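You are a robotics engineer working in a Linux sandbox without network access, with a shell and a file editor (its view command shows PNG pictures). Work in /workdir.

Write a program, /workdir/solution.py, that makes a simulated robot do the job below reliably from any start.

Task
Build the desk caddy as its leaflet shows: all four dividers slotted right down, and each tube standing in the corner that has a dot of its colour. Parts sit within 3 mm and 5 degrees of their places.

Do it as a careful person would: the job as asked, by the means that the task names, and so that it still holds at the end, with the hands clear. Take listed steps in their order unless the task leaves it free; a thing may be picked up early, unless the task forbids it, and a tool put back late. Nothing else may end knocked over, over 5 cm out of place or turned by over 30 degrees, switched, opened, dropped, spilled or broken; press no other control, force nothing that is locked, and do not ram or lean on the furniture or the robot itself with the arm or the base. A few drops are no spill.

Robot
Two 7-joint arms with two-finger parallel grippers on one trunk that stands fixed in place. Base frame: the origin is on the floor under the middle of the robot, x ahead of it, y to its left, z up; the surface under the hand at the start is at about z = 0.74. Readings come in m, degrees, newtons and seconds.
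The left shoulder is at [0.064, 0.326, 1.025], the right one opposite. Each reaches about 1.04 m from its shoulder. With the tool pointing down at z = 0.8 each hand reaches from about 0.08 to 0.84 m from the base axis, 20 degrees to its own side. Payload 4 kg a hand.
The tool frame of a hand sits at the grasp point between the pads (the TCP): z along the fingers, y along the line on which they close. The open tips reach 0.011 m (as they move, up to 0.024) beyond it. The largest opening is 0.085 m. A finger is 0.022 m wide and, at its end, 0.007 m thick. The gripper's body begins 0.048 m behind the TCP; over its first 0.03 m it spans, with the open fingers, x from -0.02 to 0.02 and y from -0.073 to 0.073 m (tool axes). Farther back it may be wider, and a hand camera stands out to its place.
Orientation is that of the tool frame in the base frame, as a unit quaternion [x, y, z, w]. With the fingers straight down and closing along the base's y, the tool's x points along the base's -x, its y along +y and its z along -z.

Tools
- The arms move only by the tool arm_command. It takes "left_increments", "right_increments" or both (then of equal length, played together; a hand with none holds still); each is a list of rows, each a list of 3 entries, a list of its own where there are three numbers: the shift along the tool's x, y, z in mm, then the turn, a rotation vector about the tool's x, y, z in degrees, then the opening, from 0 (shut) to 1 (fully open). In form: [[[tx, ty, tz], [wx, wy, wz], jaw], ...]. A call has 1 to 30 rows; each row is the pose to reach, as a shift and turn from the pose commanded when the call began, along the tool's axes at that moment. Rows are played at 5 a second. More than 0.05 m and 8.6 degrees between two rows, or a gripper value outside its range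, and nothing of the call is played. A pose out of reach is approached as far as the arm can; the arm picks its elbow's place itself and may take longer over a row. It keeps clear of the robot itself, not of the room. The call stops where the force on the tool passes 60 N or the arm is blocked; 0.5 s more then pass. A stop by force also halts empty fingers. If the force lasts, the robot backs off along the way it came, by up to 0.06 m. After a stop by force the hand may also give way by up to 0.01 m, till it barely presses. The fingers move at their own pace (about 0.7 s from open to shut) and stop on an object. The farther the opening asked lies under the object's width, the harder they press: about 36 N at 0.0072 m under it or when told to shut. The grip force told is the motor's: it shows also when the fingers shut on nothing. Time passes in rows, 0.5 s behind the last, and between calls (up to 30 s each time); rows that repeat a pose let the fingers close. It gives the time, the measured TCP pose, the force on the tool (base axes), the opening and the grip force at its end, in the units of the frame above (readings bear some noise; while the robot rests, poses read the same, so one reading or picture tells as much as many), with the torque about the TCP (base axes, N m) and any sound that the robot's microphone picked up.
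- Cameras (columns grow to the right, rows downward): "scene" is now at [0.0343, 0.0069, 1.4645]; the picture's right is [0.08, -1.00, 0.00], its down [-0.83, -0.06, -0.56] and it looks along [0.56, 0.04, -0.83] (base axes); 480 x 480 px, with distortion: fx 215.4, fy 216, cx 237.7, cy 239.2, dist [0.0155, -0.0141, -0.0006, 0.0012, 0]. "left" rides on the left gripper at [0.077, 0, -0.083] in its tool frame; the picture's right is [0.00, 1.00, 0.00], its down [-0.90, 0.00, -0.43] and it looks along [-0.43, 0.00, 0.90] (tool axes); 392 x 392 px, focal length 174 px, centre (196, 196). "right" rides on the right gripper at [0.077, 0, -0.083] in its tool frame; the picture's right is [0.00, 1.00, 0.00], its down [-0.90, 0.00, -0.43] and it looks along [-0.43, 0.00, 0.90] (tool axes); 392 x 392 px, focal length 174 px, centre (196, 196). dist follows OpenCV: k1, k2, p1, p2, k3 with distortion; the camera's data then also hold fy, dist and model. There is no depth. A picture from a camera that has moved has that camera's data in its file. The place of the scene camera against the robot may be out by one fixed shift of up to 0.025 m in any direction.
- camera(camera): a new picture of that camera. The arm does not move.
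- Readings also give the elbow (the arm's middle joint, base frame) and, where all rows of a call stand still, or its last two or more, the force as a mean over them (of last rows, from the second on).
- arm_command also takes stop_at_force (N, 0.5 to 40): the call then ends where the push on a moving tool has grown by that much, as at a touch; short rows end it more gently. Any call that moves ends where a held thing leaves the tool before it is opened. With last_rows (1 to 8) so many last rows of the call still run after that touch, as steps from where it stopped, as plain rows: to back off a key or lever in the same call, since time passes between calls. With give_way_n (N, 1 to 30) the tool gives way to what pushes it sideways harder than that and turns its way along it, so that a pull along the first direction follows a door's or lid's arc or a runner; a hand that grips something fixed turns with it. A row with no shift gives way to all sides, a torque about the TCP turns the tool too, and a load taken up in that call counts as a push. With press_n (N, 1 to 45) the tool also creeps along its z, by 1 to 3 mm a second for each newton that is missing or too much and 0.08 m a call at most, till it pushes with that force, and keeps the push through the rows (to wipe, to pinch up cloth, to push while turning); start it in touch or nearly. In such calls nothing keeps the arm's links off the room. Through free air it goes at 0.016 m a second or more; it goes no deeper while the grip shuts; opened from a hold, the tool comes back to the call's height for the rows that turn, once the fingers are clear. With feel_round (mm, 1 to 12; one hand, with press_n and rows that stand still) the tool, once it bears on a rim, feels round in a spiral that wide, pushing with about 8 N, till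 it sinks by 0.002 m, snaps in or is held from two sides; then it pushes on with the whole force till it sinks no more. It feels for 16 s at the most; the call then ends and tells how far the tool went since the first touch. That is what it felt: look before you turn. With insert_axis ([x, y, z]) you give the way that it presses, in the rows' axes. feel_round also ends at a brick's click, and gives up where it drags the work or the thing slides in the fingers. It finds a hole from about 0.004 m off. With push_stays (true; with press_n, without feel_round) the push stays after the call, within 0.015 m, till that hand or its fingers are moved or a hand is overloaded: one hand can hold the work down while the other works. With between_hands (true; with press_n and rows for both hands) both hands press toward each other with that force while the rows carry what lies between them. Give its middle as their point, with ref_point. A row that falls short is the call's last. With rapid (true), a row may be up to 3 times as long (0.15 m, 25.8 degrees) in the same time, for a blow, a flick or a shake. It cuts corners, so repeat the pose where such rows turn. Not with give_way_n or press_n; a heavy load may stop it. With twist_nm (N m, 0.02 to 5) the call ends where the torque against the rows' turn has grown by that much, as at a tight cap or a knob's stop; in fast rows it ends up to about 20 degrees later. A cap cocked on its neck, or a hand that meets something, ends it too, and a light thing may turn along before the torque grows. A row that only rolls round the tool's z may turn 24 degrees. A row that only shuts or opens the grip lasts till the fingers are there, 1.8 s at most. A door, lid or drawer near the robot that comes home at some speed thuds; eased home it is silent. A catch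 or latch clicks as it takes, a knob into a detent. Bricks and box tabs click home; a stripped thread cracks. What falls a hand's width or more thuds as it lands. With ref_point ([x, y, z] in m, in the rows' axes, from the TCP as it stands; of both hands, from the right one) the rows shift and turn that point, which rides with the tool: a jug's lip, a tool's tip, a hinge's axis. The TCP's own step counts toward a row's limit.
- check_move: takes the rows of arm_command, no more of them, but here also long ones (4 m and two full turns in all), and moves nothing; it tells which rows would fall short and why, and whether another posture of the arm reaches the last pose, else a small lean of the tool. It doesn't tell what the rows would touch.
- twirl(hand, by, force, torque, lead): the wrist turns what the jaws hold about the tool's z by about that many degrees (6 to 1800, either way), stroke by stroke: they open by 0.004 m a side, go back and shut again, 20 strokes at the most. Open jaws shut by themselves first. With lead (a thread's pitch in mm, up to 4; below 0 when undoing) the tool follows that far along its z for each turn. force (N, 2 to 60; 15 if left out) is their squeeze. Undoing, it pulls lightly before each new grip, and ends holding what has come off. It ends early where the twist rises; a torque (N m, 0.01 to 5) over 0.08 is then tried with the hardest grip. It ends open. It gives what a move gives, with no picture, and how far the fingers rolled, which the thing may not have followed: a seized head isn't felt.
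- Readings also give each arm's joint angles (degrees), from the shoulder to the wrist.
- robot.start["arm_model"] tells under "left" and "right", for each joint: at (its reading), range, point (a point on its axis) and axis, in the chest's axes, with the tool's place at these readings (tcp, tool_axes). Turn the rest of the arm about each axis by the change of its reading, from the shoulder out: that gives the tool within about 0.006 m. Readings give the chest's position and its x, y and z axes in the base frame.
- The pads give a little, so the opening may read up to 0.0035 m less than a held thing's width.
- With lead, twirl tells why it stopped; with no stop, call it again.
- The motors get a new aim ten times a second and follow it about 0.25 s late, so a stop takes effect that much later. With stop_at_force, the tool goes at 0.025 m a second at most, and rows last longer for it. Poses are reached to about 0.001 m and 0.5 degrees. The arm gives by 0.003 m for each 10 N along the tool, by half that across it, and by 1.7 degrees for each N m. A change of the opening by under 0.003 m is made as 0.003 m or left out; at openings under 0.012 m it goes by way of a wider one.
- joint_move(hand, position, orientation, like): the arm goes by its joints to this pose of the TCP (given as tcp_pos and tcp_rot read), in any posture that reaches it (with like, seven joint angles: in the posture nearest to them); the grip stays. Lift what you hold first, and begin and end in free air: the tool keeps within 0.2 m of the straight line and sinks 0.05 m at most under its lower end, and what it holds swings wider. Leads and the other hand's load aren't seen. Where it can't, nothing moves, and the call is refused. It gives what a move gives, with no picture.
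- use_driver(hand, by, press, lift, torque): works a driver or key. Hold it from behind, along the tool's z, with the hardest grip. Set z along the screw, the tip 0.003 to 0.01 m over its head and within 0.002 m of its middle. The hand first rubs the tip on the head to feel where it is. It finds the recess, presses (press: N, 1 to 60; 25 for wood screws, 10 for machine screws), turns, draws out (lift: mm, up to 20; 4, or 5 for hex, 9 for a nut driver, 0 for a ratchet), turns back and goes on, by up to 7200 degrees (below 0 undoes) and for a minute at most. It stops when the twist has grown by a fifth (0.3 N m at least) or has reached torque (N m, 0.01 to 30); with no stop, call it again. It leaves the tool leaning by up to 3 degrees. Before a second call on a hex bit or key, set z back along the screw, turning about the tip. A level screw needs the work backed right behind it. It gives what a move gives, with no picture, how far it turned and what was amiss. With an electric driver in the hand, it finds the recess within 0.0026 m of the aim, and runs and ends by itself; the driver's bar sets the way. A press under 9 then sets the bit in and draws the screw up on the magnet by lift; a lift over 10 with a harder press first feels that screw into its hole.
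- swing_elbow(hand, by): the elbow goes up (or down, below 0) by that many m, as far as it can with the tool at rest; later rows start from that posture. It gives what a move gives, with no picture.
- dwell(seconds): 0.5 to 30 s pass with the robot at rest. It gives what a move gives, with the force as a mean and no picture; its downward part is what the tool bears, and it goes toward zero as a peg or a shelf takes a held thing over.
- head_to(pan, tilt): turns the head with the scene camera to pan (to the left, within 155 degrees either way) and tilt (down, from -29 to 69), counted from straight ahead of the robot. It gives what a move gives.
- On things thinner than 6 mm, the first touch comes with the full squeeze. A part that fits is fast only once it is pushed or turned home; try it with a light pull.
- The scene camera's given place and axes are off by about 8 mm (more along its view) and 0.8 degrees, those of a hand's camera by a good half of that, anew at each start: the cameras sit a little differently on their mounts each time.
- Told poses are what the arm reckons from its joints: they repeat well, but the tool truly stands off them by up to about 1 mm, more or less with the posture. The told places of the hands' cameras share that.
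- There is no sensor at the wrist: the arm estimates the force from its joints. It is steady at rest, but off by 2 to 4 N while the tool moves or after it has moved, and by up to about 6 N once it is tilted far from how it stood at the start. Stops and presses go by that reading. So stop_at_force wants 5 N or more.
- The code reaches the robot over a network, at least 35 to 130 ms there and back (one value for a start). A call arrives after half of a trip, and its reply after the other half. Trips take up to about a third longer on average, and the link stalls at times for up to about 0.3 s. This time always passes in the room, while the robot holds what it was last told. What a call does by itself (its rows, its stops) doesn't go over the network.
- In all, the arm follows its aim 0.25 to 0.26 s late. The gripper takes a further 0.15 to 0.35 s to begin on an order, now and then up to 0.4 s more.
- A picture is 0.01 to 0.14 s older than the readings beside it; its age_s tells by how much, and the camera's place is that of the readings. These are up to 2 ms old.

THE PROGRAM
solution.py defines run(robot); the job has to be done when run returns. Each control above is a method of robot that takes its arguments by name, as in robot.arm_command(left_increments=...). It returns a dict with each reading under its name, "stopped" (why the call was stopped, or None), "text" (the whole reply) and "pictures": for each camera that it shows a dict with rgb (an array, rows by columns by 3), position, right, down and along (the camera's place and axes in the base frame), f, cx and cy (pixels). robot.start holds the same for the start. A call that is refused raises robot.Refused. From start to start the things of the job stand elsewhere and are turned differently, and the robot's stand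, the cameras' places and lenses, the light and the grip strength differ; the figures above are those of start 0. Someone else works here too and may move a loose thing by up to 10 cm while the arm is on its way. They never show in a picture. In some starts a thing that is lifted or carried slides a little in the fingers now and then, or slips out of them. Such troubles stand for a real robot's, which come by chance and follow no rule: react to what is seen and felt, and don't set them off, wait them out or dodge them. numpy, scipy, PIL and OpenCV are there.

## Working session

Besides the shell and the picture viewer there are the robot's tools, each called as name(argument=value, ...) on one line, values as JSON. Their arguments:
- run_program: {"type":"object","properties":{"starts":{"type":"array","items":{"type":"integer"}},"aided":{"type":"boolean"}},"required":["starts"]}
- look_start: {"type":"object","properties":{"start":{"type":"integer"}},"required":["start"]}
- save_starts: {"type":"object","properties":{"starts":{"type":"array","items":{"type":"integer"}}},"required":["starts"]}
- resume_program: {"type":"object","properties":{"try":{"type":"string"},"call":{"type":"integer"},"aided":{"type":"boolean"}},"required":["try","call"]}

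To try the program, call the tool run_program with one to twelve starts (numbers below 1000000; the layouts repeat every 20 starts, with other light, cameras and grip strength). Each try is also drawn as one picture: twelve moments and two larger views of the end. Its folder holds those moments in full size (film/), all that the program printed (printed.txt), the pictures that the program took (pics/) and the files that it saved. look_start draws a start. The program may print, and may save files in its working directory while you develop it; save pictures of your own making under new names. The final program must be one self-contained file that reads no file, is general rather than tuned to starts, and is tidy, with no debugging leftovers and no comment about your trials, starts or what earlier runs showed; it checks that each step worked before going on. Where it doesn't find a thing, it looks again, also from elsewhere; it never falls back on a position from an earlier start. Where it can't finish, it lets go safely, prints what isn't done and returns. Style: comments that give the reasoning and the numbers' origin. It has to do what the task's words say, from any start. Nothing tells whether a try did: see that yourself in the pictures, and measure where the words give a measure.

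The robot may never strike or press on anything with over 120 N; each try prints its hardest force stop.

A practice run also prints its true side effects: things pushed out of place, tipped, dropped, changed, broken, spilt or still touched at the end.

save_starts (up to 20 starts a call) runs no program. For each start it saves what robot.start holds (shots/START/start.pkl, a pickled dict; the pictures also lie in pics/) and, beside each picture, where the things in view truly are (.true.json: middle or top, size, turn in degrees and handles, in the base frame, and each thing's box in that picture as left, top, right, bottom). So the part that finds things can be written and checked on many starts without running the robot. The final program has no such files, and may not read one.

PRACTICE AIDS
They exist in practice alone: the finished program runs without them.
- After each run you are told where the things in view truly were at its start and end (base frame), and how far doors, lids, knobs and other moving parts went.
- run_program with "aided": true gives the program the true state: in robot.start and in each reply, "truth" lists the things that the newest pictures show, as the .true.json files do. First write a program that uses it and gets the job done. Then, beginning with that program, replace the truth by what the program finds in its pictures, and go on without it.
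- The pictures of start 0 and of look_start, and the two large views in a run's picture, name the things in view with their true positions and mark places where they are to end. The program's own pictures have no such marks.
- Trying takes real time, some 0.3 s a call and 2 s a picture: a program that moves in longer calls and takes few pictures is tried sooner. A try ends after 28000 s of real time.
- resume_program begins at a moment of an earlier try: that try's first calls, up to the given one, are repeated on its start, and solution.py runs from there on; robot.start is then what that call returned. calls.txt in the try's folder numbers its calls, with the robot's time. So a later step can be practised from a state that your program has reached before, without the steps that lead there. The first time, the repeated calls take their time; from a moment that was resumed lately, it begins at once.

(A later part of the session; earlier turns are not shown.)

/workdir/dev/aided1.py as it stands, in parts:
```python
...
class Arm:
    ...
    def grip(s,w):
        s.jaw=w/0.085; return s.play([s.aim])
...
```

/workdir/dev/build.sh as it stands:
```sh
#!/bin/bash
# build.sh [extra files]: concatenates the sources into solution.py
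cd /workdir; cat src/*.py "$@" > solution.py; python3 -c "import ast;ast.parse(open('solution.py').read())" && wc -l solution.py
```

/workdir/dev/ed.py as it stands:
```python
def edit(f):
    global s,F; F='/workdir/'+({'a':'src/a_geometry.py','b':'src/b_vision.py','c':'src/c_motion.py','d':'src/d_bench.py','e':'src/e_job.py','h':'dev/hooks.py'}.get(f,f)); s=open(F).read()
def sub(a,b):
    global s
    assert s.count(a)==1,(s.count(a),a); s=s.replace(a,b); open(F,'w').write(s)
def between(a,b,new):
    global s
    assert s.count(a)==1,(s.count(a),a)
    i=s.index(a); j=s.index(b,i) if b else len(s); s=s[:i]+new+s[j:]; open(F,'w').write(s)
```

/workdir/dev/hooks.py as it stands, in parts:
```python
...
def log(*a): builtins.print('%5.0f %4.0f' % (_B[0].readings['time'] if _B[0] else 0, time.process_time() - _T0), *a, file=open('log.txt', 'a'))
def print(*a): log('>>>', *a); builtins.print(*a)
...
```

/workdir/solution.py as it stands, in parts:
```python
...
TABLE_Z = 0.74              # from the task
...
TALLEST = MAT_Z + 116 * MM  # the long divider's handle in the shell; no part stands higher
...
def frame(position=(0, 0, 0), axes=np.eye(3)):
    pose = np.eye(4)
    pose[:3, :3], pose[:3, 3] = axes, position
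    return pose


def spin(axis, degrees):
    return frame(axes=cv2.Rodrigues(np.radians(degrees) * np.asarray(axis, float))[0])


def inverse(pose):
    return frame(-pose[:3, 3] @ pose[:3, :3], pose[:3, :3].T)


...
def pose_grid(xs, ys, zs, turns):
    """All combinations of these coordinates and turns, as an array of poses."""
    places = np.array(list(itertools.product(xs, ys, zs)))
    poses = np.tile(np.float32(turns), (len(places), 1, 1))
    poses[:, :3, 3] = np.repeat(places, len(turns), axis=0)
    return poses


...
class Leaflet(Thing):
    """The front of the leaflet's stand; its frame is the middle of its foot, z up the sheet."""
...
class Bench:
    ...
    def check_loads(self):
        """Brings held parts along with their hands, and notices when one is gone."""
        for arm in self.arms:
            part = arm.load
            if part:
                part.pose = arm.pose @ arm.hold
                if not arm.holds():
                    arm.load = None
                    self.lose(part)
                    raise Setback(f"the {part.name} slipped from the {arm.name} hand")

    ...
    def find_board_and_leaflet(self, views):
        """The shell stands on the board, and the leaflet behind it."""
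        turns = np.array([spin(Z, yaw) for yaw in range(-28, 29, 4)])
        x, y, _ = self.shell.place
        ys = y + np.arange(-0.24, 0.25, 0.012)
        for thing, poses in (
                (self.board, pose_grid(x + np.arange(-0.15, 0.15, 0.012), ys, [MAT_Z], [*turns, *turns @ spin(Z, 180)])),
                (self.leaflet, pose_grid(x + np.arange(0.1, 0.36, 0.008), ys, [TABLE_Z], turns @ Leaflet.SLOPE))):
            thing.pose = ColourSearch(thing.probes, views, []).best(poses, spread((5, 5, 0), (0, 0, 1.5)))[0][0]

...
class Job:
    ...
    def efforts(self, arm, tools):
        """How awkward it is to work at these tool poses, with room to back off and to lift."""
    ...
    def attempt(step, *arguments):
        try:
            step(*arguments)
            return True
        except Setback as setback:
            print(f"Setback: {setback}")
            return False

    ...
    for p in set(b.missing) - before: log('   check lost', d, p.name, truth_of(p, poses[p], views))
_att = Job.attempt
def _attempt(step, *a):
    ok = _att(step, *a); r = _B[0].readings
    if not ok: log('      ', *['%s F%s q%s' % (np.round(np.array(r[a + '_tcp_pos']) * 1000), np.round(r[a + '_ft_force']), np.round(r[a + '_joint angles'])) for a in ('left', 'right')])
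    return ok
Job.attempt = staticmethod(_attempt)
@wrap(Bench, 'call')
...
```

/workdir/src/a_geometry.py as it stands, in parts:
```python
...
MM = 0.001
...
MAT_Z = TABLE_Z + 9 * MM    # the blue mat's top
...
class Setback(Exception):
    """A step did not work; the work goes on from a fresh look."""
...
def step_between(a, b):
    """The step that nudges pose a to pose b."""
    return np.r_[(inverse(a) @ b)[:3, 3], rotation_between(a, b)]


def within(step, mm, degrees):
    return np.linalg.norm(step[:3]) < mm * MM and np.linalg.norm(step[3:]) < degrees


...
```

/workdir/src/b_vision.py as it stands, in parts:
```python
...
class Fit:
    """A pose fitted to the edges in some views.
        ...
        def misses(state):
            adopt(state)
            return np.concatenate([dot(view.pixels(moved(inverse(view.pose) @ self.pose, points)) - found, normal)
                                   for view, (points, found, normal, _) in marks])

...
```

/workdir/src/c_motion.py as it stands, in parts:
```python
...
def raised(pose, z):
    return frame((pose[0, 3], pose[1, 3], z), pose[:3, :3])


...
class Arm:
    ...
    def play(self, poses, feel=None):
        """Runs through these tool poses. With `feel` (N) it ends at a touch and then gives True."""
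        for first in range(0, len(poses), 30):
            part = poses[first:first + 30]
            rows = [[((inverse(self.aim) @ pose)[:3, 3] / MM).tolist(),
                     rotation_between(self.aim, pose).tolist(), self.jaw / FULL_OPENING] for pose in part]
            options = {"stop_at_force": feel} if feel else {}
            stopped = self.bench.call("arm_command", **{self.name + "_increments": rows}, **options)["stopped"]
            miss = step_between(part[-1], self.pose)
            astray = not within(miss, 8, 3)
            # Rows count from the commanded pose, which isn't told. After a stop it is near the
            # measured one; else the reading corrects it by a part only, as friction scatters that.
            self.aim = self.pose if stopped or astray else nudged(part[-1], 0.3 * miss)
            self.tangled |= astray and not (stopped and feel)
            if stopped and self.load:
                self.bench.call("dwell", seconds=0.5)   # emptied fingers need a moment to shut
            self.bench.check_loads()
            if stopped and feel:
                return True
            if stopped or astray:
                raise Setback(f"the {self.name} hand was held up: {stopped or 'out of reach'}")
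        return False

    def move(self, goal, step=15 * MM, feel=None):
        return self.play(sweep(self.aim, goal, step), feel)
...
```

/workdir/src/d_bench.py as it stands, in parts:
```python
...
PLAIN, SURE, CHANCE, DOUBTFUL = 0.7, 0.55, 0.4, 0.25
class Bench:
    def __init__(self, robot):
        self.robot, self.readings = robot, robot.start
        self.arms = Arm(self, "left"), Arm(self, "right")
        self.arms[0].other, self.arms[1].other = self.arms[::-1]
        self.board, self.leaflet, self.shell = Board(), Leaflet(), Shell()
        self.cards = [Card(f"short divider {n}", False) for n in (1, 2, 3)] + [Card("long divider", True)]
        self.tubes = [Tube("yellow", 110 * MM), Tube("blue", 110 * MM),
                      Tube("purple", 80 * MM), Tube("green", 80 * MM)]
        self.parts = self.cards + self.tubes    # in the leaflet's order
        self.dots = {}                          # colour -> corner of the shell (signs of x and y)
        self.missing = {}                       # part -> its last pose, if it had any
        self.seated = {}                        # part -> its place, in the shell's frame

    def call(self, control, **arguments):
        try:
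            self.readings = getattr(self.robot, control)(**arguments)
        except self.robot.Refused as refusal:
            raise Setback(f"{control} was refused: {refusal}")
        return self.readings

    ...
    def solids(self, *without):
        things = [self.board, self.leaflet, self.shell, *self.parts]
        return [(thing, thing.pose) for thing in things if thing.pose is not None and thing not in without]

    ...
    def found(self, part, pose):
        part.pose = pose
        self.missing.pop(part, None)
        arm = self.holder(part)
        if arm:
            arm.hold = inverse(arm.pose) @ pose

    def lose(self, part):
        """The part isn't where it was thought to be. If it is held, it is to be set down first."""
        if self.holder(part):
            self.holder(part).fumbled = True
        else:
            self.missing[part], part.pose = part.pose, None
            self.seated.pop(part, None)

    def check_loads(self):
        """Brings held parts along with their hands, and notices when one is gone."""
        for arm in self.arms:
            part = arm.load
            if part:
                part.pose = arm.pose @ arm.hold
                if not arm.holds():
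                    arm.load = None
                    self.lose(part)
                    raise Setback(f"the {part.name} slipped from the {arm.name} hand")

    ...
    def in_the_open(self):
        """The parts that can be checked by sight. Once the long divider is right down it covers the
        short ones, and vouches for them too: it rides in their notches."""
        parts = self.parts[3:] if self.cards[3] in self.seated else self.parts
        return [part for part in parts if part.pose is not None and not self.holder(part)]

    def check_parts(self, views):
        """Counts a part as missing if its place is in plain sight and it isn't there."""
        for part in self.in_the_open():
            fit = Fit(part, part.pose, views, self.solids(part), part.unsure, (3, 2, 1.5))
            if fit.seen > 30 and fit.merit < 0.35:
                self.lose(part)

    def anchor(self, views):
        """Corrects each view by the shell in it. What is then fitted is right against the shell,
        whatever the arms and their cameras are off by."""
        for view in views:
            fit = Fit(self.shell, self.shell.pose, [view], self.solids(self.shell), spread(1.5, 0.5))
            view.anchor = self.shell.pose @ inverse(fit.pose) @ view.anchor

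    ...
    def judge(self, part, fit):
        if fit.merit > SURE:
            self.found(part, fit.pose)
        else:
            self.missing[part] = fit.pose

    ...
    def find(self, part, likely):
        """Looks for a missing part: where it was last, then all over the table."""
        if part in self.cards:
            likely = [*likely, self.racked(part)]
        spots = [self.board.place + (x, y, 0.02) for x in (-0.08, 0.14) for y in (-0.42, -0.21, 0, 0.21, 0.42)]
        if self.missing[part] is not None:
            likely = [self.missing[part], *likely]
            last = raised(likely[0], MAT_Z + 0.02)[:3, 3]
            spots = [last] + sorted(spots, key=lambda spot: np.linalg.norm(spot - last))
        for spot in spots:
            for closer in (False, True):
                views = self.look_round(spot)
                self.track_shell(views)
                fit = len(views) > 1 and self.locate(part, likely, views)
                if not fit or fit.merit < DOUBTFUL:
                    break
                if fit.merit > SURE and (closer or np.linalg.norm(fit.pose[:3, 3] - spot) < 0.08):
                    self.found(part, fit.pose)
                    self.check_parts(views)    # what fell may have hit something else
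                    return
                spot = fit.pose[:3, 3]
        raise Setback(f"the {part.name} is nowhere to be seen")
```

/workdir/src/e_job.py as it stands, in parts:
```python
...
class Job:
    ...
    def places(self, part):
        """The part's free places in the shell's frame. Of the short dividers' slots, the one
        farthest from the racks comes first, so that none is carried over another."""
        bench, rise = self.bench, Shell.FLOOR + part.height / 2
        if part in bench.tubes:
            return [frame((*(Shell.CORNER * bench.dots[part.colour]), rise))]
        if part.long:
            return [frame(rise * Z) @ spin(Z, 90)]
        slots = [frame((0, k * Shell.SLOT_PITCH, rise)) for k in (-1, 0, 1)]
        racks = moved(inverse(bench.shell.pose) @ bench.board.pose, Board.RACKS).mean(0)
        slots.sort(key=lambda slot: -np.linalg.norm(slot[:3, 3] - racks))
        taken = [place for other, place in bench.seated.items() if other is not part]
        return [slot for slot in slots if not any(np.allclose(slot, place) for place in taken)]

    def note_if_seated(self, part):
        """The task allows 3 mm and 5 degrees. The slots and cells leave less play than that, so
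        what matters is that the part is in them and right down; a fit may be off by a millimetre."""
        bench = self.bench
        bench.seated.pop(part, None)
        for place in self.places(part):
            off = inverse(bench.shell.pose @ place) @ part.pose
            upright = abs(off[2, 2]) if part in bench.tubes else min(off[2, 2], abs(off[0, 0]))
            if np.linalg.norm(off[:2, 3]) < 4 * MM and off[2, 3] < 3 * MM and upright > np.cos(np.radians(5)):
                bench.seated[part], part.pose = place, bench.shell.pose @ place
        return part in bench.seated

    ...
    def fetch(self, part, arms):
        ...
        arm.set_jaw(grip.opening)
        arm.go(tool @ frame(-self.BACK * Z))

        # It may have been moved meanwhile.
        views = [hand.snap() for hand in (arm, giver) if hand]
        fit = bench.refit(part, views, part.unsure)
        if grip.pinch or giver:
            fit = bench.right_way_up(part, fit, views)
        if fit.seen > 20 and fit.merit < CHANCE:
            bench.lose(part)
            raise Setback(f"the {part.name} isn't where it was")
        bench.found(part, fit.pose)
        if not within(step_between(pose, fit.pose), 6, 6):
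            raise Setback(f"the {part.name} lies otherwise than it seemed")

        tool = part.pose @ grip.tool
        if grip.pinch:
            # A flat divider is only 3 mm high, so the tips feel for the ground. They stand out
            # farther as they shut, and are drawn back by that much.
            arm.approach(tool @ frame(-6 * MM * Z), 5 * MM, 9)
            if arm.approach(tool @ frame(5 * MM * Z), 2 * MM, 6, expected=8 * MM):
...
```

View /tmp/a.png

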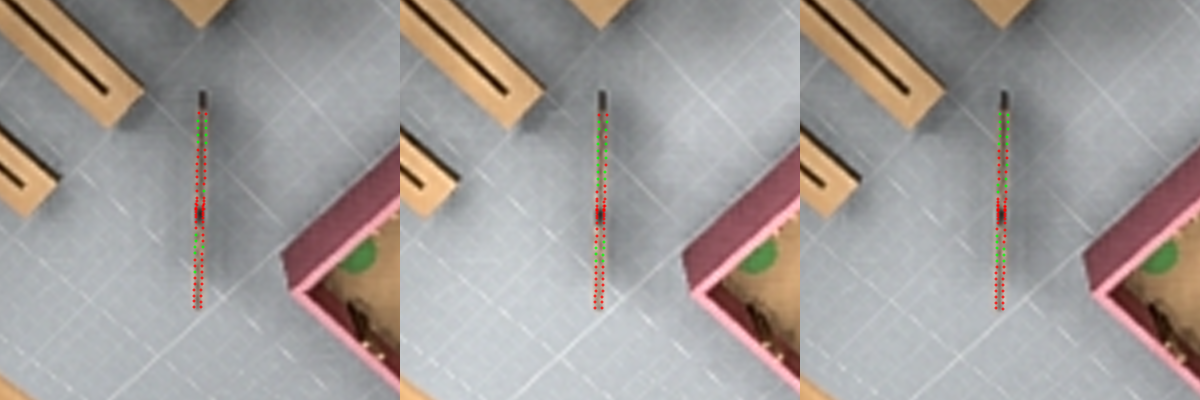

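```bash
cd /workdir; cat > /tmp/e.py <<'E'
exec(open('/workdir/dev/ed.py').read())
edit('d')
sub("""        self.seated = {}                        # part -> its place, in the shell's frame
""","""        self.seated = {}                        # part -> its place, in the shell's frame
        self.faint = set()                      # parts that turned up just where they were missed
""")
sub('''    def check_loads(self):''','''    def misses(self, part, fit, bar):
        """Counts a part as missing if its place is in sight and its fit is under the `bar`; gives whether
        it did. Edge on or in shade a part shows badly, but an empty place hardly ever scores 0.12."""
        gone = fit.seen > 20 and fit.merit < (0.12 if part in self.faint else bar)
        if gone:
            self.lose(part)
        return gone

    def check_loads(self):''')
between('''    def check_parts(self, views):''','''    def anchor(''','''    def check_parts(self, views):
        """A quick check that the parts are where they were."""
        for part in self.in_the_open():
            self.misses(part, Fit(part, part.pose, views, self.solids(part), part.unsure, (3, 2, 1.5)), DOUBTFUL)

''')
sub("""                    self.found(part, fit.pose)
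                    self.check_parts(views)    # what fell may have hit something else
""","""                    if before is not None and np.linalg.norm((fit.pose - before)[:3, 3]) < 5 * MM:
                        self.faint.add(part)
                    self.found(part, fit.pose)
                    self.check_parts(views)    # what fell may have hit something else
""")
sub("""        if self.missing[part] is not None:
            likely = [self.missing[part], *likely]
            last = raised(likely[0], MAT_Z + 0.02)[:3, 3]
""","""        before = self.missing[part]
        if before is not None:
            likely = [before, *likely]
            last = raised(before, MAT_Z + 0.02)[:3, 3]
""")
edit('e')
sub("""        if fit.seen > 20 and fit.merit < CHANCE:
            bench.lose(part)
            raise Setback(f"the {part.name} isn't where it was")
        bench.found(part, fit.pose)
        if not within(step_between(pose, fit.pose), 6, 6):""","""        if bench.misses(part, fit, CHANCE):
            raise Setback(f"the {part.name} isn't where it was")
        bench.found(part, fit.pose)
        if not within(step_between(pose, fit.pose), 6, 6):""")
sub("""            if fit.seen > 20 and fit.merit < CHANCE:
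                bench.lose(part)
            else:
""","""            if not bench.misses(part, fit, CHANCE):
""")
sub("""        what matters is that the part is in them and right down; a fit may be off by a millimetre.\"\"\"
        bench = self.bench
        bench.seated.pop(part, None)
""","""        what matters is that the part is in them and right down; a fit may be off by a millimetre.
        A tube's height is fitted less well, but an upright tube can't stick part of the way down.\"\"\"
        bench = self.bench
        bench.seated.pop(part, None)
""")
sub("""            upright = abs(off[2, 2]) if part in bench.tubes else min(off[2, 2], abs(off[0, 0]))
            if np.linalg.norm(off[:2, 3]) < 4 * MM and off[2, 3] < 3 * MM and upright > np.cos(np.radians(5)):
""","""            if part in bench.tubes:
                square, down = abs(off[2, 2]), off[2, 3] < 6 * MM
            else:
                square, down = min(off[2, 2], abs(off[0, 0])), off[2, 3] < 3 * MM
            if np.linalg.norm(off[:2, 3]) < 4 * MM and down and square > np.cos(np.radians(5)):
""")
edit('c')
sub("""            self.tangled |= astray and not (stopped and feel)
            if stopped and self.load:
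                self.bench.call("dwell", seconds=0.5)   # emptied fingers need a moment to shut
            self.bench.check_loads()
            if stopped and feel:
                return True
            if stopped or astray:
""","""            if stopped and self.load:
                self.bench.call("dwell", seconds=0.5)   # emptied fingers need a moment to shut
            self.bench.check_loads()
            if stopped and feel:
                return True
            if stopped and "left the tool" in stopped and not self.load:
                return self.play(poses[first:])     # the robot tells of a slip that is known already
            if stopped or astray:
                self.tangled |= astray
""")
E
python /tmp/e.py; sed -n '/def play/,/def move/p' src/c_motion.py
```

```text
    def play(self, poses, feel=None):
        """Runs through these tool poses. With `feel` (N) it ends at a touch and then gives True."""
        for first in range(0, len(poses), 30):
            part = poses[first:first + 30]
            rows = [[((inverse(self.aim) @ pose)[:3, 3] / MM).tolist(),
                     rotation_between(self.aim, pose).tolist(), self.jaw / FULL_OPENING] for pose in part]
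            options = {"stop_at_force": feel} if feel else {}
            stopped = self.bench.call("arm_command", **{self.name + "_increments": rows}, **options)["stopped"]
            miss = step_between(part[-1], self.pose)
            astray = not within(miss, 8, 3)
            # Rows count from the commanded pose, which isn't told. After a stop it is near the
            # measured one; else the reading corrects it by a part only, as friction scatters that.
            self.aim = self.pose if stopped or astray else nudged(part[-1], 0.3 * miss)
            if stopped and self.load:
                self.bench.call("dwell", seconds=0.5)   # emptied fingers need a moment to shut
            self.bench.check_loads()
            if stopped and feel:
                return True
            if stopped and "left the tool" in stopped and not self.load:
                return self.play(poses[first:])     # the robot tells of a slip that is known already
            if stopped or astray:
                self.tangled |= astray
                raise Setback(f"the {self.name} hand was held up: {stopped or 'out of reach'}")
        return False

    def move(self, goal, step=15 * MM, feel=None):
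```

```bash
cd /workdir; cat > /tmp/e.py <<'E'
exec(open('/workdir/dev/ed.py').read())
edit('c')
sub("""            if stopped and "left the tool" in stopped and not self.load:
                return self.play(poses[first:])     # the robot tells of a slip that is known already
""","")
edit('d')
sub("""                    arm.load = None
                    self.lose(part)
""","""                    # Until the fingers open, the robot would stop the next move for the same slip.
                    arm.load, arm.jaw = None, arm.jaw + 5 * MM
                    self.lose(part)
""")
E
python /tmp/e.py; dev/build.sh; awk 'length>110' solution.py | wc -l; awk 'length>120' solution.py | wc -l; python -m pyflakes solution.py 2>&1 | head; cat dev/x_drop.py dev/x_cards.py
```

```text
2105 solution.py
40
2
python3.13: No module named pyflakes

# ---- development only: let parts fall on purpose to exercise the recovery
_RND = [None]; _DROPPED = set(); P_DROP = 0.22
@wrap(Arm, 'play')
def _(old, a, poses, feel=None):
    if _RND[0] is None: _RND[0] = np.random.default_rng(int(a.bench.robot.start['pictures']['scene']['rgb'].astype(np.int64).sum()))
    r = _RND[0]
    if a.load and a.load not in _DROPPED and not feel and len(poses) > 1 and r.random() < P_DROP * min(1.5, len(poses) / 6):
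        k = r.integers(1, len(poses) + 1); _DROPPED.add(a.load)
        old(a, poses[:k])
        log('DROP', a.load.name, show(a.load.pose))
        if a.load.name.startswith('long') or 'tube' in a.load.name: # tall parts would be caught again
            a.bench.call('arm_command', **{a.name + '_increments': [[[0, 0, 0], [0, 0, 0], min(1, (a.width + 0.014) / FULL_OPENING)]]})
            a.bench.call('arm_command', **{a.name + '_increments': [[[0, 0, -45], [0, 0, 0], min(1, (a.width + 0.014) / FULL_OPENING)]]})
            a.aim = a.pose
        for w in (min(0.085, a.width + 0.012), a.jaw):
            a.bench.call('arm_command', **{a.name + '_increments': [[[0, 0, 0], [0, 0, 0], w / FULL_OPENING]]})
        a.bench.check_loads()
        poses = poses[k:]
        if not len(poses): return False
    return old(a, poses, feel)

# ---- development only: cards only, several drops each
class _Count(collections.Counter):
    def __contains__(s, k): return s[k] >= 2
    def add(s, k): s[k] += 1
_DROPPED = _Count(); P_DROP = 0.45
@wrap(Job, 'advance')
def _(old, j, part):
    if part in j.bench.tubes and not j.bench.missing: raise KeyError('cards done')
    return old(j, part)
```

```bash
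cd /workdir; cat > /tmp/s.py <<'E'
import re,glob,numpy as np
for f in sorted(glob.glob('runs/02[0-9]*/log.txt')):
    L=open(f).read().split('\n'); goal=None; drop=False
    for i,l in enumerate(L):
        m=re.search(r'TO (\w+) \[(.*?)\]',l)
        if m: goal=(m[1],np.array(m[2].split(),float),int(l.split()[0]))
        if 'PLAN' in l: goal=None
        m=re.search(r'the (short divider) \d slipped from the (\w+)',l)
        if m and not any('DROP' in x for x in L[i-4:i]):
            P=re.findall(r'\[([^\]]*)\] F',L[i+1]); p=np.array(P[m[2]=='right'].split(),float)
            nxt=[x for x in L[i:i+14] if 'search' in x][:1]
            print(f[5:16],goal and (goal[0],(p-goal[1]).round().tolist(),int(l.split()[0])-goal[2]), re.findall(r'tilt \d+',nxt[0]) if nxt else '')
E
python /tmp/s.py
```

```text
022_start19 None 
025_start47 ('insert', [-115.0, 88.0, 56.0], 6) ['tilt 90']
025_start47 ('hand_over', [-1.0, 3.0, -0.0], 5) ['tilt 90']
025_start47 ('insert', [-119.0, 15.0, 117.0], 9) ['tilt 90']
025_start47 ('hand_over', [30.0, -15.0, -0.0], 5) ['tilt 90']
025_start47 ('insert', [-6.0, 31.0, 56.0], 6) ['tilt 87']
025_start47 ('hand_over', [51.0, -53.0, 0.0], 4) ['tilt 84']
026_start22 ('insert', [1.0, 36.0, 56.0], 4) ['tilt 31']
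026_start35 ('insert', [-1.0, 35.0, 58.0], 5) ['tilt 90']
027_start22 None ['tilt 0']
027_start22 None ['tilt 0']
027_start22 ('insert', [11.0, 213.0, 58.0], 2) ['tilt 5']
027_start23 ('insert', [-81.0, 61.0, 56.0], 5) ['tilt 0']
027_start23 ('insert', [-132.0, 73.0, 57.0], 5) ['tilt 0']
```

```bash
cd /workdir; awk 'length>118{print FILENAME":"FNR": "$0}' src/*.py; cat > dev/unused.py <<'E'
import ast,collections,re
s=open('/workdir/solution.py').read(); t=ast.parse(s)
load=collections.Counter(); 
for n in ast.walk(t):
    if isinstance(n,ast.Name) and isinstance(n.ctx,ast.Load): load[n.id]+=1
    if isinstance(n,ast.Attribute) and isinstance(n.ctx,ast.Load): load[n.attr]+=1
for n in ast.walk(t):
    if isinstance(n,(ast.FunctionDef,ast.ClassDef)) and not load[n.name] and not n.name.startswith('__'): print('unused def',n.name)
    if isinstance(n,ast.Attribute) and isinstance(n.ctx,ast.Store) and not load[n.attr]: print('unused attr',n.attr)
    if isinstance(n,ast.Name) and isinstance(n.ctx,ast.Store) and not load[n.id] and n.id!='_': print('unused name',n.id)
    if isinstance(n,ast.FunctionDef):
        used={x.id for x in ast.walk(n) if isinstance(x,ast.Name) and isinstance(x.ctx,ast.Load)}
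        for x in ast.walk(n):
            if isinstance(x,ast.Name) and isinstance(x.ctx,ast.Store) and x.id not in used and x.id!='_': print('unused local',n.name,x.id)
        for a in n.args.args:
            if a.arg not in used and a.arg!='self': print('unused arg',n.name,a.arg)
print([l for l in s.split('\n') if re.search(r'\b(start \d|trial|run \d|earlier run|debug|truth)',l)])
E
python dev/unused.py
```

```text
src/b_vision.py:225:             x, y = (local[k] / np.maximum(local[2], MM) * float(view.focal[k]) + float(view.middle[k]) for k in (0, 1))
src/c_motion.py:291:             first, last = (raised(end, max(end[2, 3], TALLEST + random.choice((0.04, 0.12)))) for end in (start, goal))
src/c_motion.py:369:         right, down, far = np.array(list(itertools.product((-0.4, 0, 0.4), (-0.45, -0.2, 0.05), (1, 1.12, 1.25, 1.5)))).T
src/d_bench.py:255:                 (self.board, pose_grid(x + np.arange(-0.15, 0.15, 0.012), ys, [MAT_Z], [*turns, *turns @ spin(Z, 180)])),
src/e_job.py:210:                     options.append((grip.cost + efforts[0].min() + efforts[1].min(), arm, grip, picks, drops, efforts))
src/e_job.py:392:         slides = [frame(drop * MM * Z) @ arm.pose @ frame(15 * MM * Z) @ spin(Y, swing) @ frame(-15 * MM * Z) @ arm.hold
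unused def run
unused arg edges eye
unused arg scores poses
unused arg home arm
[]
```

```bash
cd /workdir; cat > /tmp/e.py <<'E'
exec(open('/workdir/dev/ed.py').read())
edit('b')
sub("""            x, y = (local[k] / np.maximum(local[2], MM) * float(view.focal[k]) + float(view.middle[k]) for k in (0, 1))
""","""            ahead = np.maximum(local[2], MM)
            x, y = (local[k] / ahead * float(view.focal[k]) + float(view.middle[k]) for k in (0, 1))
""")
edit('c')
sub("""            first, last = (raised(end, max(end[2, 3], TALLEST + random.choice((0.04, 0.12)))) for end in (start, goal))
""","""            first, last = (raised(end, max(end[2, 3], TALLEST + random.choice((0.04, 0.12))))
                           for end in (start, goal))
""")
sub("""        right, down, far = np.array(list(itertools.product((-0.4, 0, 0.4), (-0.45, -0.2, 0.05), (1, 1.12, 1.25, 1.5)))).T
""","""        framings = itertools.product((-0.4, 0, 0.4), (-0.45, -0.2, 0.05), (1, 1.12, 1.25, 1.5))
        right, down, far = np.array(list(framings)).T
""")
edit('d')
between("""        for thing, poses in (
""","""            thing.pose = ColourSearch""","""        boards = pose_grid(x + np.arange(-0.15, 0.15, 0.012), ys, [MAT_Z], [*turns, *turns @ spin(Z, 180)])
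        leaflets = pose_grid(x + np.arange(0.1, 0.36, 0.008), ys, [TABLE_Z], turns @ Leaflet.SLOPE)
        for thing, poses in ((self.board, boards), (self.leaflet, leaflets)):
""")
edit('e')
sub("""                    options.append((grip.cost + efforts[0].min() + efforts[1].min(), arm, grip, picks, drops, efforts))
""","""                    bound = grip.cost + efforts[0].min() + efforts[1].min()
                    options.append((bound, arm, grip, picks, drops, efforts))
""")
sub("""        slides = [frame(drop * MM * Z) @ arm.pose @ frame(15 * MM * Z) @ spin(Y, swing) @ frame(-15 * MM * Z) @ arm.hold
""","""        pads = frame(15 * MM * Z)
        slides = [frame(drop * MM * Z) @ arm.pose @ pads @ spin(Y, swing) @ inverse(pads) @ arm.hold
""")
sub("""        except Setback as setback:
""","""        except (Setback, ValueError) as setback:    # the latter from a search with nothing to go on
""")
edit('h')
sub("""_att = Job.attempt
def _attempt(step, *a):
    ok = _att(step, *a)""","""_att = Job.attempt
def _attempt(step, *a):
    def logged(*a):
        try: step(*a)
        except ValueError: log(traceback.format_exc()); raise
    ok = _att(logged, *a)""")
E
python /tmp/e.py; dev/build.sh; python -c "import solution"; cp solution.py dev/final_v1.py
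```

```text
2110 solution.py
```

run_program(starts=[100,101,102,103,104,105,106,107,108,109])

```text
start 100: the program ran to its end; ended at 830 s after 519 calls; force stops 0; side effects: none; picture: runs/028_start100/film.png
truly, at the start (base frame, m): short divider middle [0.612, 0.354, 0.769], turned -90.0 degrees; short divider middle [0.552, 0.354, 0.769], turned -90.0 degrees; short divider middle [0.492, 0.354, 0.769], turned -90.0 degrees; long handle divider middle [0.685, 0.354, 0.805], turned -90.0 degrees; blue paper tube middle [0.688, -0.069, 0.804], turned 122.0 degrees; yellow paper tube middle [0.668, -0.37, 0.761], turned -3.0 degrees; green paper tube middle [0.582, -0.244, 0.789], turned -132.0 degrees; purple paper tube middle [0.512, -0.115, 0.789], turned 24.0 degrees; cardboard base middle [0.69, 0.568, 0.745], turned 82.0 degrees; caddy shell middle [0.602, 0.094, 0.772], turned -90.0 degrees; desk caddy project board middle [0.562, 0.094, 0.752], turned -90.0 degrees; desk caddy leaflet middle [0.878, 0.144, 0.873], turned -82.0 degrees
truly, at the end (base frame, m): short divider middle [0.604, 0.143, 0.773], turned -179.0 degrees; short divider middle [0.604, 0.094, 0.773], turned -179.0 degrees; short divider middle [0.605, 0.046, 0.773], turned -179.0 degrees; long handle divider middle [0.604, 0.094, 0.809], turned -89.0 degrees; blue paper tube middle [0.628, 0.167, 0.808], turned 82.0 degrees; yellow paper tube middle [0.629, 0.022, 0.808], turned -132.0 degrees; green paper tube middle [0.578, 0.166, 0.793], turned -147.0 degrees; purple paper tube middle [0.581, 0.022, 0.793], turned 16.0 degrees; cardboard base middle [0.69, 0.568, 0.745], turned 82.0 degrees
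The caddy is built.

start 101: the program ran to its end; ended at 1017 s after 627 calls; force stops 0; side effects: none; picture: runs/028_start101/film.png
truly, at the start (base frame, m): short divider middle [0.512, 0.354, 0.769], turned -90.0 degrees; short divider middle [0.452, 0.354, 0.769], turned -90.0 degrees; short divider middle [0.392, 0.354, 0.769], turned -90.0 degrees; long handle divider middle [0.585, 0.354, 0.805], turned -90.0 degrees; blue paper tube middle [0.601, -0.08, 0.804], turned 70.0 degrees; yellow paper tube middle [0.548, -0.184, 0.804], turned -79.0 degrees; green paper tube middle [0.494, -0.256, 0.789], turned -127.0 degrees; purple paper tube middle [0.446, -0.054, 0.789], turned 4.0 degrees; caddy shell middle [0.502, 0.094, 0.772], turned -90.0 degrees; desk caddy project board middle [0.462, 0.094, 0.752], turned -90.0 degrees; desk caddy leaflet middle [0.761, 0.134, 0.873], turned -86.0 degrees; cardboard base middle [0.524, 0.578, 0.745], turned 95.0 degrees
truly, at the end (base frame, m): short divider middle [0.503, 0.141, 0.773], turned 179.0 degrees; short divider middle [0.503, 0.093, 0.773], turned 179.0 degrees; short divider middle [0.502, 0.044, 0.773], turned 179.0 degrees; long handle divider middle [0.503, 0.092, 0.809], turned -91.0 degrees; blue paper tube middle [0.528, 0.166, 0.808], turned 89.0 degrees; yellow paper tube middle [0.527, 0.02, 0.808], turned -8.0 degrees; green paper tube middle [0.48, 0.165, 0.793], turned -150.0 degrees; purple paper tube middle [0.478, 0.02, 0.793], turned -21.0 degrees; cardboard base middle [0.524, 0.578, 0.745], turned 95.0 degrees
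Setback: the short divider 1 slipped from the left hand
Setback: no hand could take the short divider 1 as it lay
Setback: no hand could take the short divider 1 as it lay
Setback: the left hand didn't get hold of the short divider 1
The caddy is built.

start 102: the program ran to its end; ended at 634 s after 432 calls; force stops 0; side effects: none; picture: runs/028_start102/film.png
truly, at the start (base frame, m): short divider middle [0.562, 0.404, 0.769], turned -90.0 degrees; short divider middle [0.502, 0.404, 0.769], turned -90.0 degrees; short divider middle [0.442, 0.404, 0.769], turned -90.0 degrees; long handle divider middle [0.635, 0.404, 0.805], turned -90.0 degrees; blue paper tube middle [0.647, -0.017, 0.804], turned -123.0 degrees; yellow paper tube middle [0.696, -0.312, 0.76], turned 19.0 degrees; green paper tube middle [0.499, -0.3, 0.76], turned 0.0 degrees; purple paper tube middle [0.474, -0.049, 0.789], turned 110.0 degrees; caddy shell middle [0.552, 0.144, 0.772], turned -90.0 degrees; desk caddy project board middle [0.512, 0.144, 0.752], turned -90.0 degrees; desk caddy leaflet middle [0.812, 0.084, 0.873], turned -93.0 degrees
truly, at the end (base frame, m): short divider middle [0.552, 0.193, 0.773], turned 180.0 degrees; short divider middle [0.552, 0.144, 0.773], turned 180.0 degrees; short divider middle [0.552, 0.096, 0.773], turned 180.0 degrees; long handle divider middle [0.552, 0.144, 0.809], turned -90.0 degrees; blue paper tube middle [0.576, 0.217, 0.808], turned -164.0 degrees; yellow paper tube middle [0.576, 0.072, 0.808], turned 75.0 degrees; green paper tube middle [0.529, 0.217, 0.793], turned -165.0 degrees; purple paper tube middle [0.527, 0.072, 0.793], turned 89.0 degrees; cardboard base middle [0.781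, 0.6, 0.745], turned 89.0 degrees
The caddy is built.

start 103: the program ran to its end; ended at 668 s after 436 calls; force stops 0; side effects: none; picture: runs/028_start103/film.png
truly, at the start (base frame, m): short divider middle [0.462, 0.404, 0.769], turned -90.0 degrees; short divider middle [0.402, 0.404, 0.769], turned -90.0 degrees; short divider middle [0.342, 0.404, 0.769], turned -90.0 degrees; long handle divider middle [0.535, 0.404, 0.805], turned -90.0 degrees; blue paper tube middle [0.508, -0.033, 0.804], turned 50.0 degrees; yellow paper tube middle [0.548, -0.204, 0.804], turned -51.0 degrees; green paper tube middle [0.36, -0.216, 0.789], turned -121.0 degrees; purple paper tube middle [0.374, -0.067, 0.789], turned -46.0 degrees; caddy shell middle [0.452, 0.144, 0.772], turned -90.0 degrees; desk caddy project board middle [0.412, 0.144, 0.752], turned -90.0 degrees; desk caddy leaflet middle [0.735, 0.193, 0.873], turned -85.0 degrees; cardboard base middle [0.702, 0.621, 0.745], turned 102.0 degrees
truly, at the end (base frame, m): short divider middle [0.452, 0.193, 0.773], turned -180.0 degrees; short divider middle [0.453, 0.144, 0.773], turned -180.0 degrees; short divider middle [0.453, 0.096, 0.773], turned -180.0 degrees; long handle divider middle [0.453, 0.144, 0.809], turned -90.0 degrees; blue paper tube middle [0.477, 0.217, 0.808], turned 104.0 degrees; yellow paper tube middle [0.476, 0.072, 0.808], turned 17.0 degrees; green paper tube middle [0.428, 0.216, 0.793], turned -157.0 degrees; purple paper tube middle [0.429, 0.072, 0.793], turned -72.0 degrees; cardboard base middle [0.702, 0.621, 0.745], turned 102.0 degrees
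Setback: the left hand finds no clear way
The caddy is built.

start 104: the program ran to its end; ended at 874 s after 566 calls; force stops 0; side effects: none; picture: runs/028_start104/film.png
truly, at the start (base frame, m): short divider middle [0.462, 0.204, 0.769], turned -90.0 degrees; short divider middle [0.402, 0.204, 0.769], turned -90.0 degrees; short divider middle [0.342, 0.204, 0.769], turned -90.0 degrees; long handle divider middle [0.535, 0.204, 0.805], turned -90.0 degrees; blue paper tube middle [0.52, -0.23, 0.804], turned -105.0 degrees; yellow paper tube middle [0.555, -0.377, 0.804], turned -152.0 degrees; green paper tube middle [0.405, -0.428, 0.789], turned -21.0 degrees; purple paper tube middle [0.415, -0.273, 0.789], turned 60.0 degrees; caddy shell middle [0.452, -0.056, 0.772], turned -90.0 degrees; desk caddy project board middle [0.412, -0.056, 0.752], turned -90.0 degrees; desk caddy leaflet middle [0.727, -0.118, 0.873], turned -92.0 degrees
truly, at the end (base frame, m): short divider middle [0.453, -0.055, 0.773], turned 1.0 degrees; short divider middle [0.453, -0.104, 0.773], turned 0.0 degrees; long handle divider middle [0.454, -0.055, 0.809], turned 90.0 degrees; blue paper tube middle [0.477, 0.017, 0.808], turned -75.0 degrees; yellow paper tube middle [0.478, -0.128, 0.808], turned -164.0 degrees; green paper tube middle [0.429, 0.017, 0.793], turned -23.0 degrees; purple paper tube middle [0.43, -0.128, 0.793], turned 54.0 degrees; cardboard base middle [0.57, 0.44, 0.745], turned 76.0 degrees
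Setback: the short divider 3 slipped from the left hand
Setback: the long divider can't be seen well enough like this
Setback: the purple tube slipped from the right hand
Setback: the purple tube isn't where it was
The caddy is built.

start 105: the program ran to its end; ended at 676 s after 428 calls; force stops 0; side effects: none; picture: runs/028_start105/film.png
truly, at the start (base frame, m): short divider middle [0.512, 0.354, 0.769], turned -90.0 degrees; short divider middle [0.452, 0.354, 0.769], turned -90.0 degrees; short divider middle [0.392, 0.354, 0.769], turned -90.0 degrees; long handle divider middle [0.585, 0.354, 0.805], turned -90.0 degrees; blue paper tube middle [0.603, -0.046, 0.804], turned 174.0 degrees; yellow paper tube middle [0.707, -0.184, 0.76], turned -88.0 degrees; green paper tube middle [0.424, -0.216, 0.789], turned -174.0 degrees; purple paper tube middle [0.483, -0.131, 0.789], turned -94.0 degrees; caddy shell middle [0.502, 0.094, 0.772], turned -90.0 degrees; desk caddy project board middle [0.462, 0.094, 0.752], turned -90.0 degrees; desk caddy leaflet middle [0.795, 0.11, 0.873], turned -82.0 degrees
truly, at the end (base frame, m): short divider middle [0.503, 0.142, 0.773], turned 179.0 degrees; short divider middle [0.502, 0.094, 0.773], turned 179.0 degrees; short divider middle [0.502, 0.046, 0.773], turned 179.0 degrees; long handle divider middle [0.502, 0.094, 0.809], turned -91.0 degrees; blue paper tube middle [0.527, 0.166, 0.808], turned -142.0 degrees; yellow paper tube middle [0.526, 0.021, 0.808], turned 120.0 degrees; green paper tube middle [0.479, 0.166, 0.793], turned 150.0 degrees; purple paper tube middle [0.478, 0.022, 0.793], turned -100.0 degrees; cardboard base middle [0.697, 0.563, 0.745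], turned 84.0 degrees
The caddy is built.

start 106: the program ran to its end; ended at 684 s after 435 calls; force stops 0; side effects: none; picture: runs/028_start106/film.png
truly, at the start (base frame, m): short divider middle [0.512, 0.304, 0.769], turned -90.0 degrees; short divider middle [0.452, 0.304, 0.769], turned -90.0 degrees; short divider middle [0.392, 0.304, 0.769], turned -90.0 degrees; long handle divider middle [0.585, 0.304, 0.805], turned -90.0 degrees; blue paper tube middle [0.571, -0.116, 0.804], turned -78.0 degrees; yellow paper tube middle [0.588, -0.309, 0.804], turned 158.0 degrees; green paper tube middle [0.492, -0.41, 0.761], turned -5.0 degrees; purple paper tube middle [0.476, -0.128, 0.789], turned -9.0 degrees; caddy shell middle [0.502, 0.044, 0.772], turned -90.0 degrees; desk caddy project board middle [0.462, 0.044, 0.752], turned -90.0 degrees; desk caddy leaflet middle [0.79, 0.019, 0.873], turned -94.0 degrees; cardboard base middle [0.581, 0.529, 0.745], turned 102.0 degrees
truly, at the end (base frame, m): short divider middle [0.503, 0.093, 0.773], turned 0.0 degrees; short divider middle [0.502, 0.044, 0.773], turned 0.0 degrees; short divider middle [0.502, -0.004, 0.773], turned 0.0 degrees; long handle divider middle [0.502, 0.044, 0.809], turned -90.0 degrees; blue paper tube middle [0.527, 0.116, 0.808], turned -59.0 degrees; yellow paper tube middle [0.527, -0.028, 0.808], turned 146.0 degrees; green paper tube middle [0.478, 0.117, 0.793], turned 180.0 degrees; purple paper tube middle [0.478, -0.029, 0.793], turned -16.0 degrees; cardboard base middle [0.581, 0.529, 0.745], turned 102.0 degrees
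The caddy is built.

start 107: the program ran to its end; ended at 729 s after 483 calls; force stops 0; side effects: none; picture: runs/028_start107/film.png
truly, at the start (base frame, m): short divider middle [0.512, 0.204, 0.769], turned -90.0 degrees; short divider middle [0.452, 0.204, 0.769], turned -90.0 degrees; short divider middle [0.392, 0.204, 0.769], turned -90.0 degrees; long handle divider middle [0.585, 0.204, 0.805], turned -90.0 degrees; blue paper tube middle [0.572, -0.246, 0.804], turned -90.0 degrees; yellow paper tube middle [0.618, -0.376, 0.804], turned -5.0 degrees; green paper tube middle [0.489, -0.5, 0.761], turned 5.0 degrees; purple paper tube middle [0.421, -0.234, 0.789], turned -46.0 degrees; caddy shell middle [0.502, -0.056, 0.772], turned -90.0 degrees; desk caddy project board middle [0.462, -0.056, 0.752], turned -90.0 degrees; desk caddy leaflet middle [0.791, -0.037, 0.873], turned -91.0 degrees
truly, at the end (base frame, m): short divider middle [0.504, -0.008, 0.773], turned 0.0 degrees; short divider middle [0.504, -0.056, 0.773], turned 0.0 degrees; short divider middle [0.504, -0.104, 0.773], turned 0.0 degrees; long handle divider middle [0.504, -0.056, 0.809], turned -90.0 degrees; blue paper tube middle [0.528, 0.017, 0.808], turned -66.0 degrees; yellow paper tube middle [0.528, -0.128, 0.808], turned -12.0 degrees; green paper tube middle [0.481, 0.017, 0.793], turned 81.0 degrees; purple paper tube middle [0.479, -0.128, 0.793], turned -43.0 degrees; cardboard base middle [0.568, 0.43, 0.745], turned 83.0 degrees
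Setback: the green tube isn't where it was
The caddy is built.

start 108: the program ran to its end; ended at 720 s after 482 calls; force stops 0; side effects: none; picture: runs/028_start108/film.png
truly, at the start (base frame, m): short divider middle [0.562, 0.304, 0.769], turned -90.0 degrees; short divider middle [0.502, 0.304, 0.769], turned -90.0 degrees; short divider middle [0.442, 0.304, 0.769], turned -90.0 degrees; long handle divider middle [0.635, 0.304, 0.805], turned -90.0 degrees; blue paper tube middle [0.622, -0.146, 0.804], turned -90.0 degrees; yellow paper tube middle [0.668, -0.272, 0.804], turned 17.0 degrees; green paper tube middle [0.499, -0.294, 0.789], turned -153.0 degrees; purple paper tube middle [0.478, -0.147, 0.789], turned 16.0 degrees; caddy shell middle [0.552, 0.044, 0.772], turned -90.0 degrees; desk caddy project board middle [0.512, 0.044, 0.752], turned -90.0 degrees; desk caddy leaflet middle [0.817, -0.007, 0.873], turned -85.0 degrees
truly, at the end (base frame, m): short divider middle [0.552, 0.093, 0.773], turned 0.0 degrees; short divider middle [0.552, 0.045, 0.773], turned 180.0 degrees; short divider middle [0.552, -0.004, 0.773], turned 0.0 degrees; long handle divider middle [0.552, 0.045, 0.809], turned -90.0 degrees; blue paper tube middle [0.576, 0.117, 0.808], turned -61.0 degrees; yellow paper tube middle [0.576, -0.028, 0.808], turned -11.0 degrees; green paper tube middle [0.528, 0.117, 0.793], turned -166.0 degrees; purple paper tube middle [0.527, -0.028, 0.793], turned 8.0 degrees; cardboard base middle [0.708, 0.531, 0.745], turned 95.0 degrees
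Setback: the short divider 2 slipped from the left hand
The caddy is built.

start 109: the program ran to its end; ended at 730 s after 467 calls; force stops 0; side effects: none; picture: runs/028_start109/film.png
truly, at the start (base frame, m): short divider middle [0.562, 0.404, 0.769], turned -90.0 degrees; short divider middle [0.502, 0.404, 0.769], turned -90.0 degrees; short divider middle [0.442, 0.404, 0.769], turned -90.0 degrees; long handle divider middle [0.635, 0.404, 0.805], turned -90.0 degrees; blue paper tube middle [0.622, -0.046, 0.804], turned -90.0 degrees; yellow paper tube middle [0.766, -0.156, 0.76], turned 90.0 degrees; green paper tube middle [0.493, -0.165, 0.789], turned -112.0 degrees; purple paper tube middle [0.52, -0.015, 0.789], turned -109.0 degrees; caddy shell middle [0.552, 0.144, 0.772], turned -90.0 degrees; desk caddy project board middle [0.512, 0.144, 0.752], turned -90.0 degrees
truly, at the end (base frame, m): short divider middle [0.552, 0.192, 0.773], turned 180.0 degrees; short divider middle [0.552, 0.144, 0.773], turned 180.0 degrees; short divider middle [0.552, 0.095, 0.773], turned 180.0 degrees; long handle divider middle [0.551, 0.144, 0.809], turned -90.0 degrees; blue paper tube middle [0.576, 0.216, 0.808], turned -125.0 degrees; yellow paper tube middle [0.575, 0.07, 0.808], turned 13.0 degrees; green paper tube middle [0.528, 0.216, 0.793], turned -80.0 degrees; purple paper tube middle [0.526, 0.071, 0.793], turned -55.0 degrees; cardboard base middle [0.702, 0.64, 0.745], turned 71.0 degrees
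The caddy is built.
```

```bash
cd /workdir; ls runs/028_start104 runs/028_start104/film; ls runs/028_start104/pics | tail -6; cat dev/mont.py | head -20
```

```text
runs/028_start104:
calls.txt
film
film.png
pics
printed.txt
solution.py

runs/028_start104/film:
00_0s.png
01_36s.png
02_70s.png
03_94s.png
04_135s.png
05_196s.png
06_274s.png
07_385s.png
08_548s.png
09_641s.png
10_752s.png
11_874s.png
611_right.json
611_right.png
614_right.json
614_right.png
617_right.json
617_right.png
import sys, cv2, numpy as np
# usage: mont.py out scale cols files...
out=sys.argv[1]; sc=float(sys.argv[2]); n=int(sys.argv[3])
ims=[]
for f in sys.argv[4:]:
    i=cv2.imread(f); i=cv2.resize(i,(int(392*sc),int(392*sc*i.shape[0]/i.shape[1])),interpolation=cv2.INTER_CUBIC)
    cv2.putText(i,'/'.join(f.split('/')[-3:]).replace('runs/','').replace('/pics',''),(2,12),0,0.4,(0,255,255),1); ims.append(i)
while len(ims)%n: ims.append(np.zeros_like(ims[0]))
cv2.imwrite(out,np.vstack([np.hstack(ims[i:i+n]) for i in range(0,len(ims),n)]))
```

```bash
cd /workdir; cat > dev/ends.py <<'E'
# ends.py run-dirs: of each try, two of the last four hand pictures, cropped round the caddy
import sys,glob,cv2,numpy as np
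cols=[]
for d in sys.argv[1:]:
    f=sorted(glob.glob(d+'/pics/*.png'),key=lambda s:int(s.split('/')[-1].split('_')[0]))[-4:]
    ims=[cv2.resize(cv2.imread(x)[40:280,76:316],(240,240)) for x in (f[0],f[2])]
    cv2.putText(ims[0],d.split('start')[-1],(2,14),0,0.55,(0,0,255),2); cols.append(np.vstack(ims))
while len(cols)%5: cols.append(np.zeros_like(cols[0]))
cv2.imwrite('/tmp/a.png',np.vstack([np.hstack(cols[i:i+5]) for i in range(0,len(cols),5)]))
E
python dev/ends.py runs/028_start*
```

```text
(no output)
```

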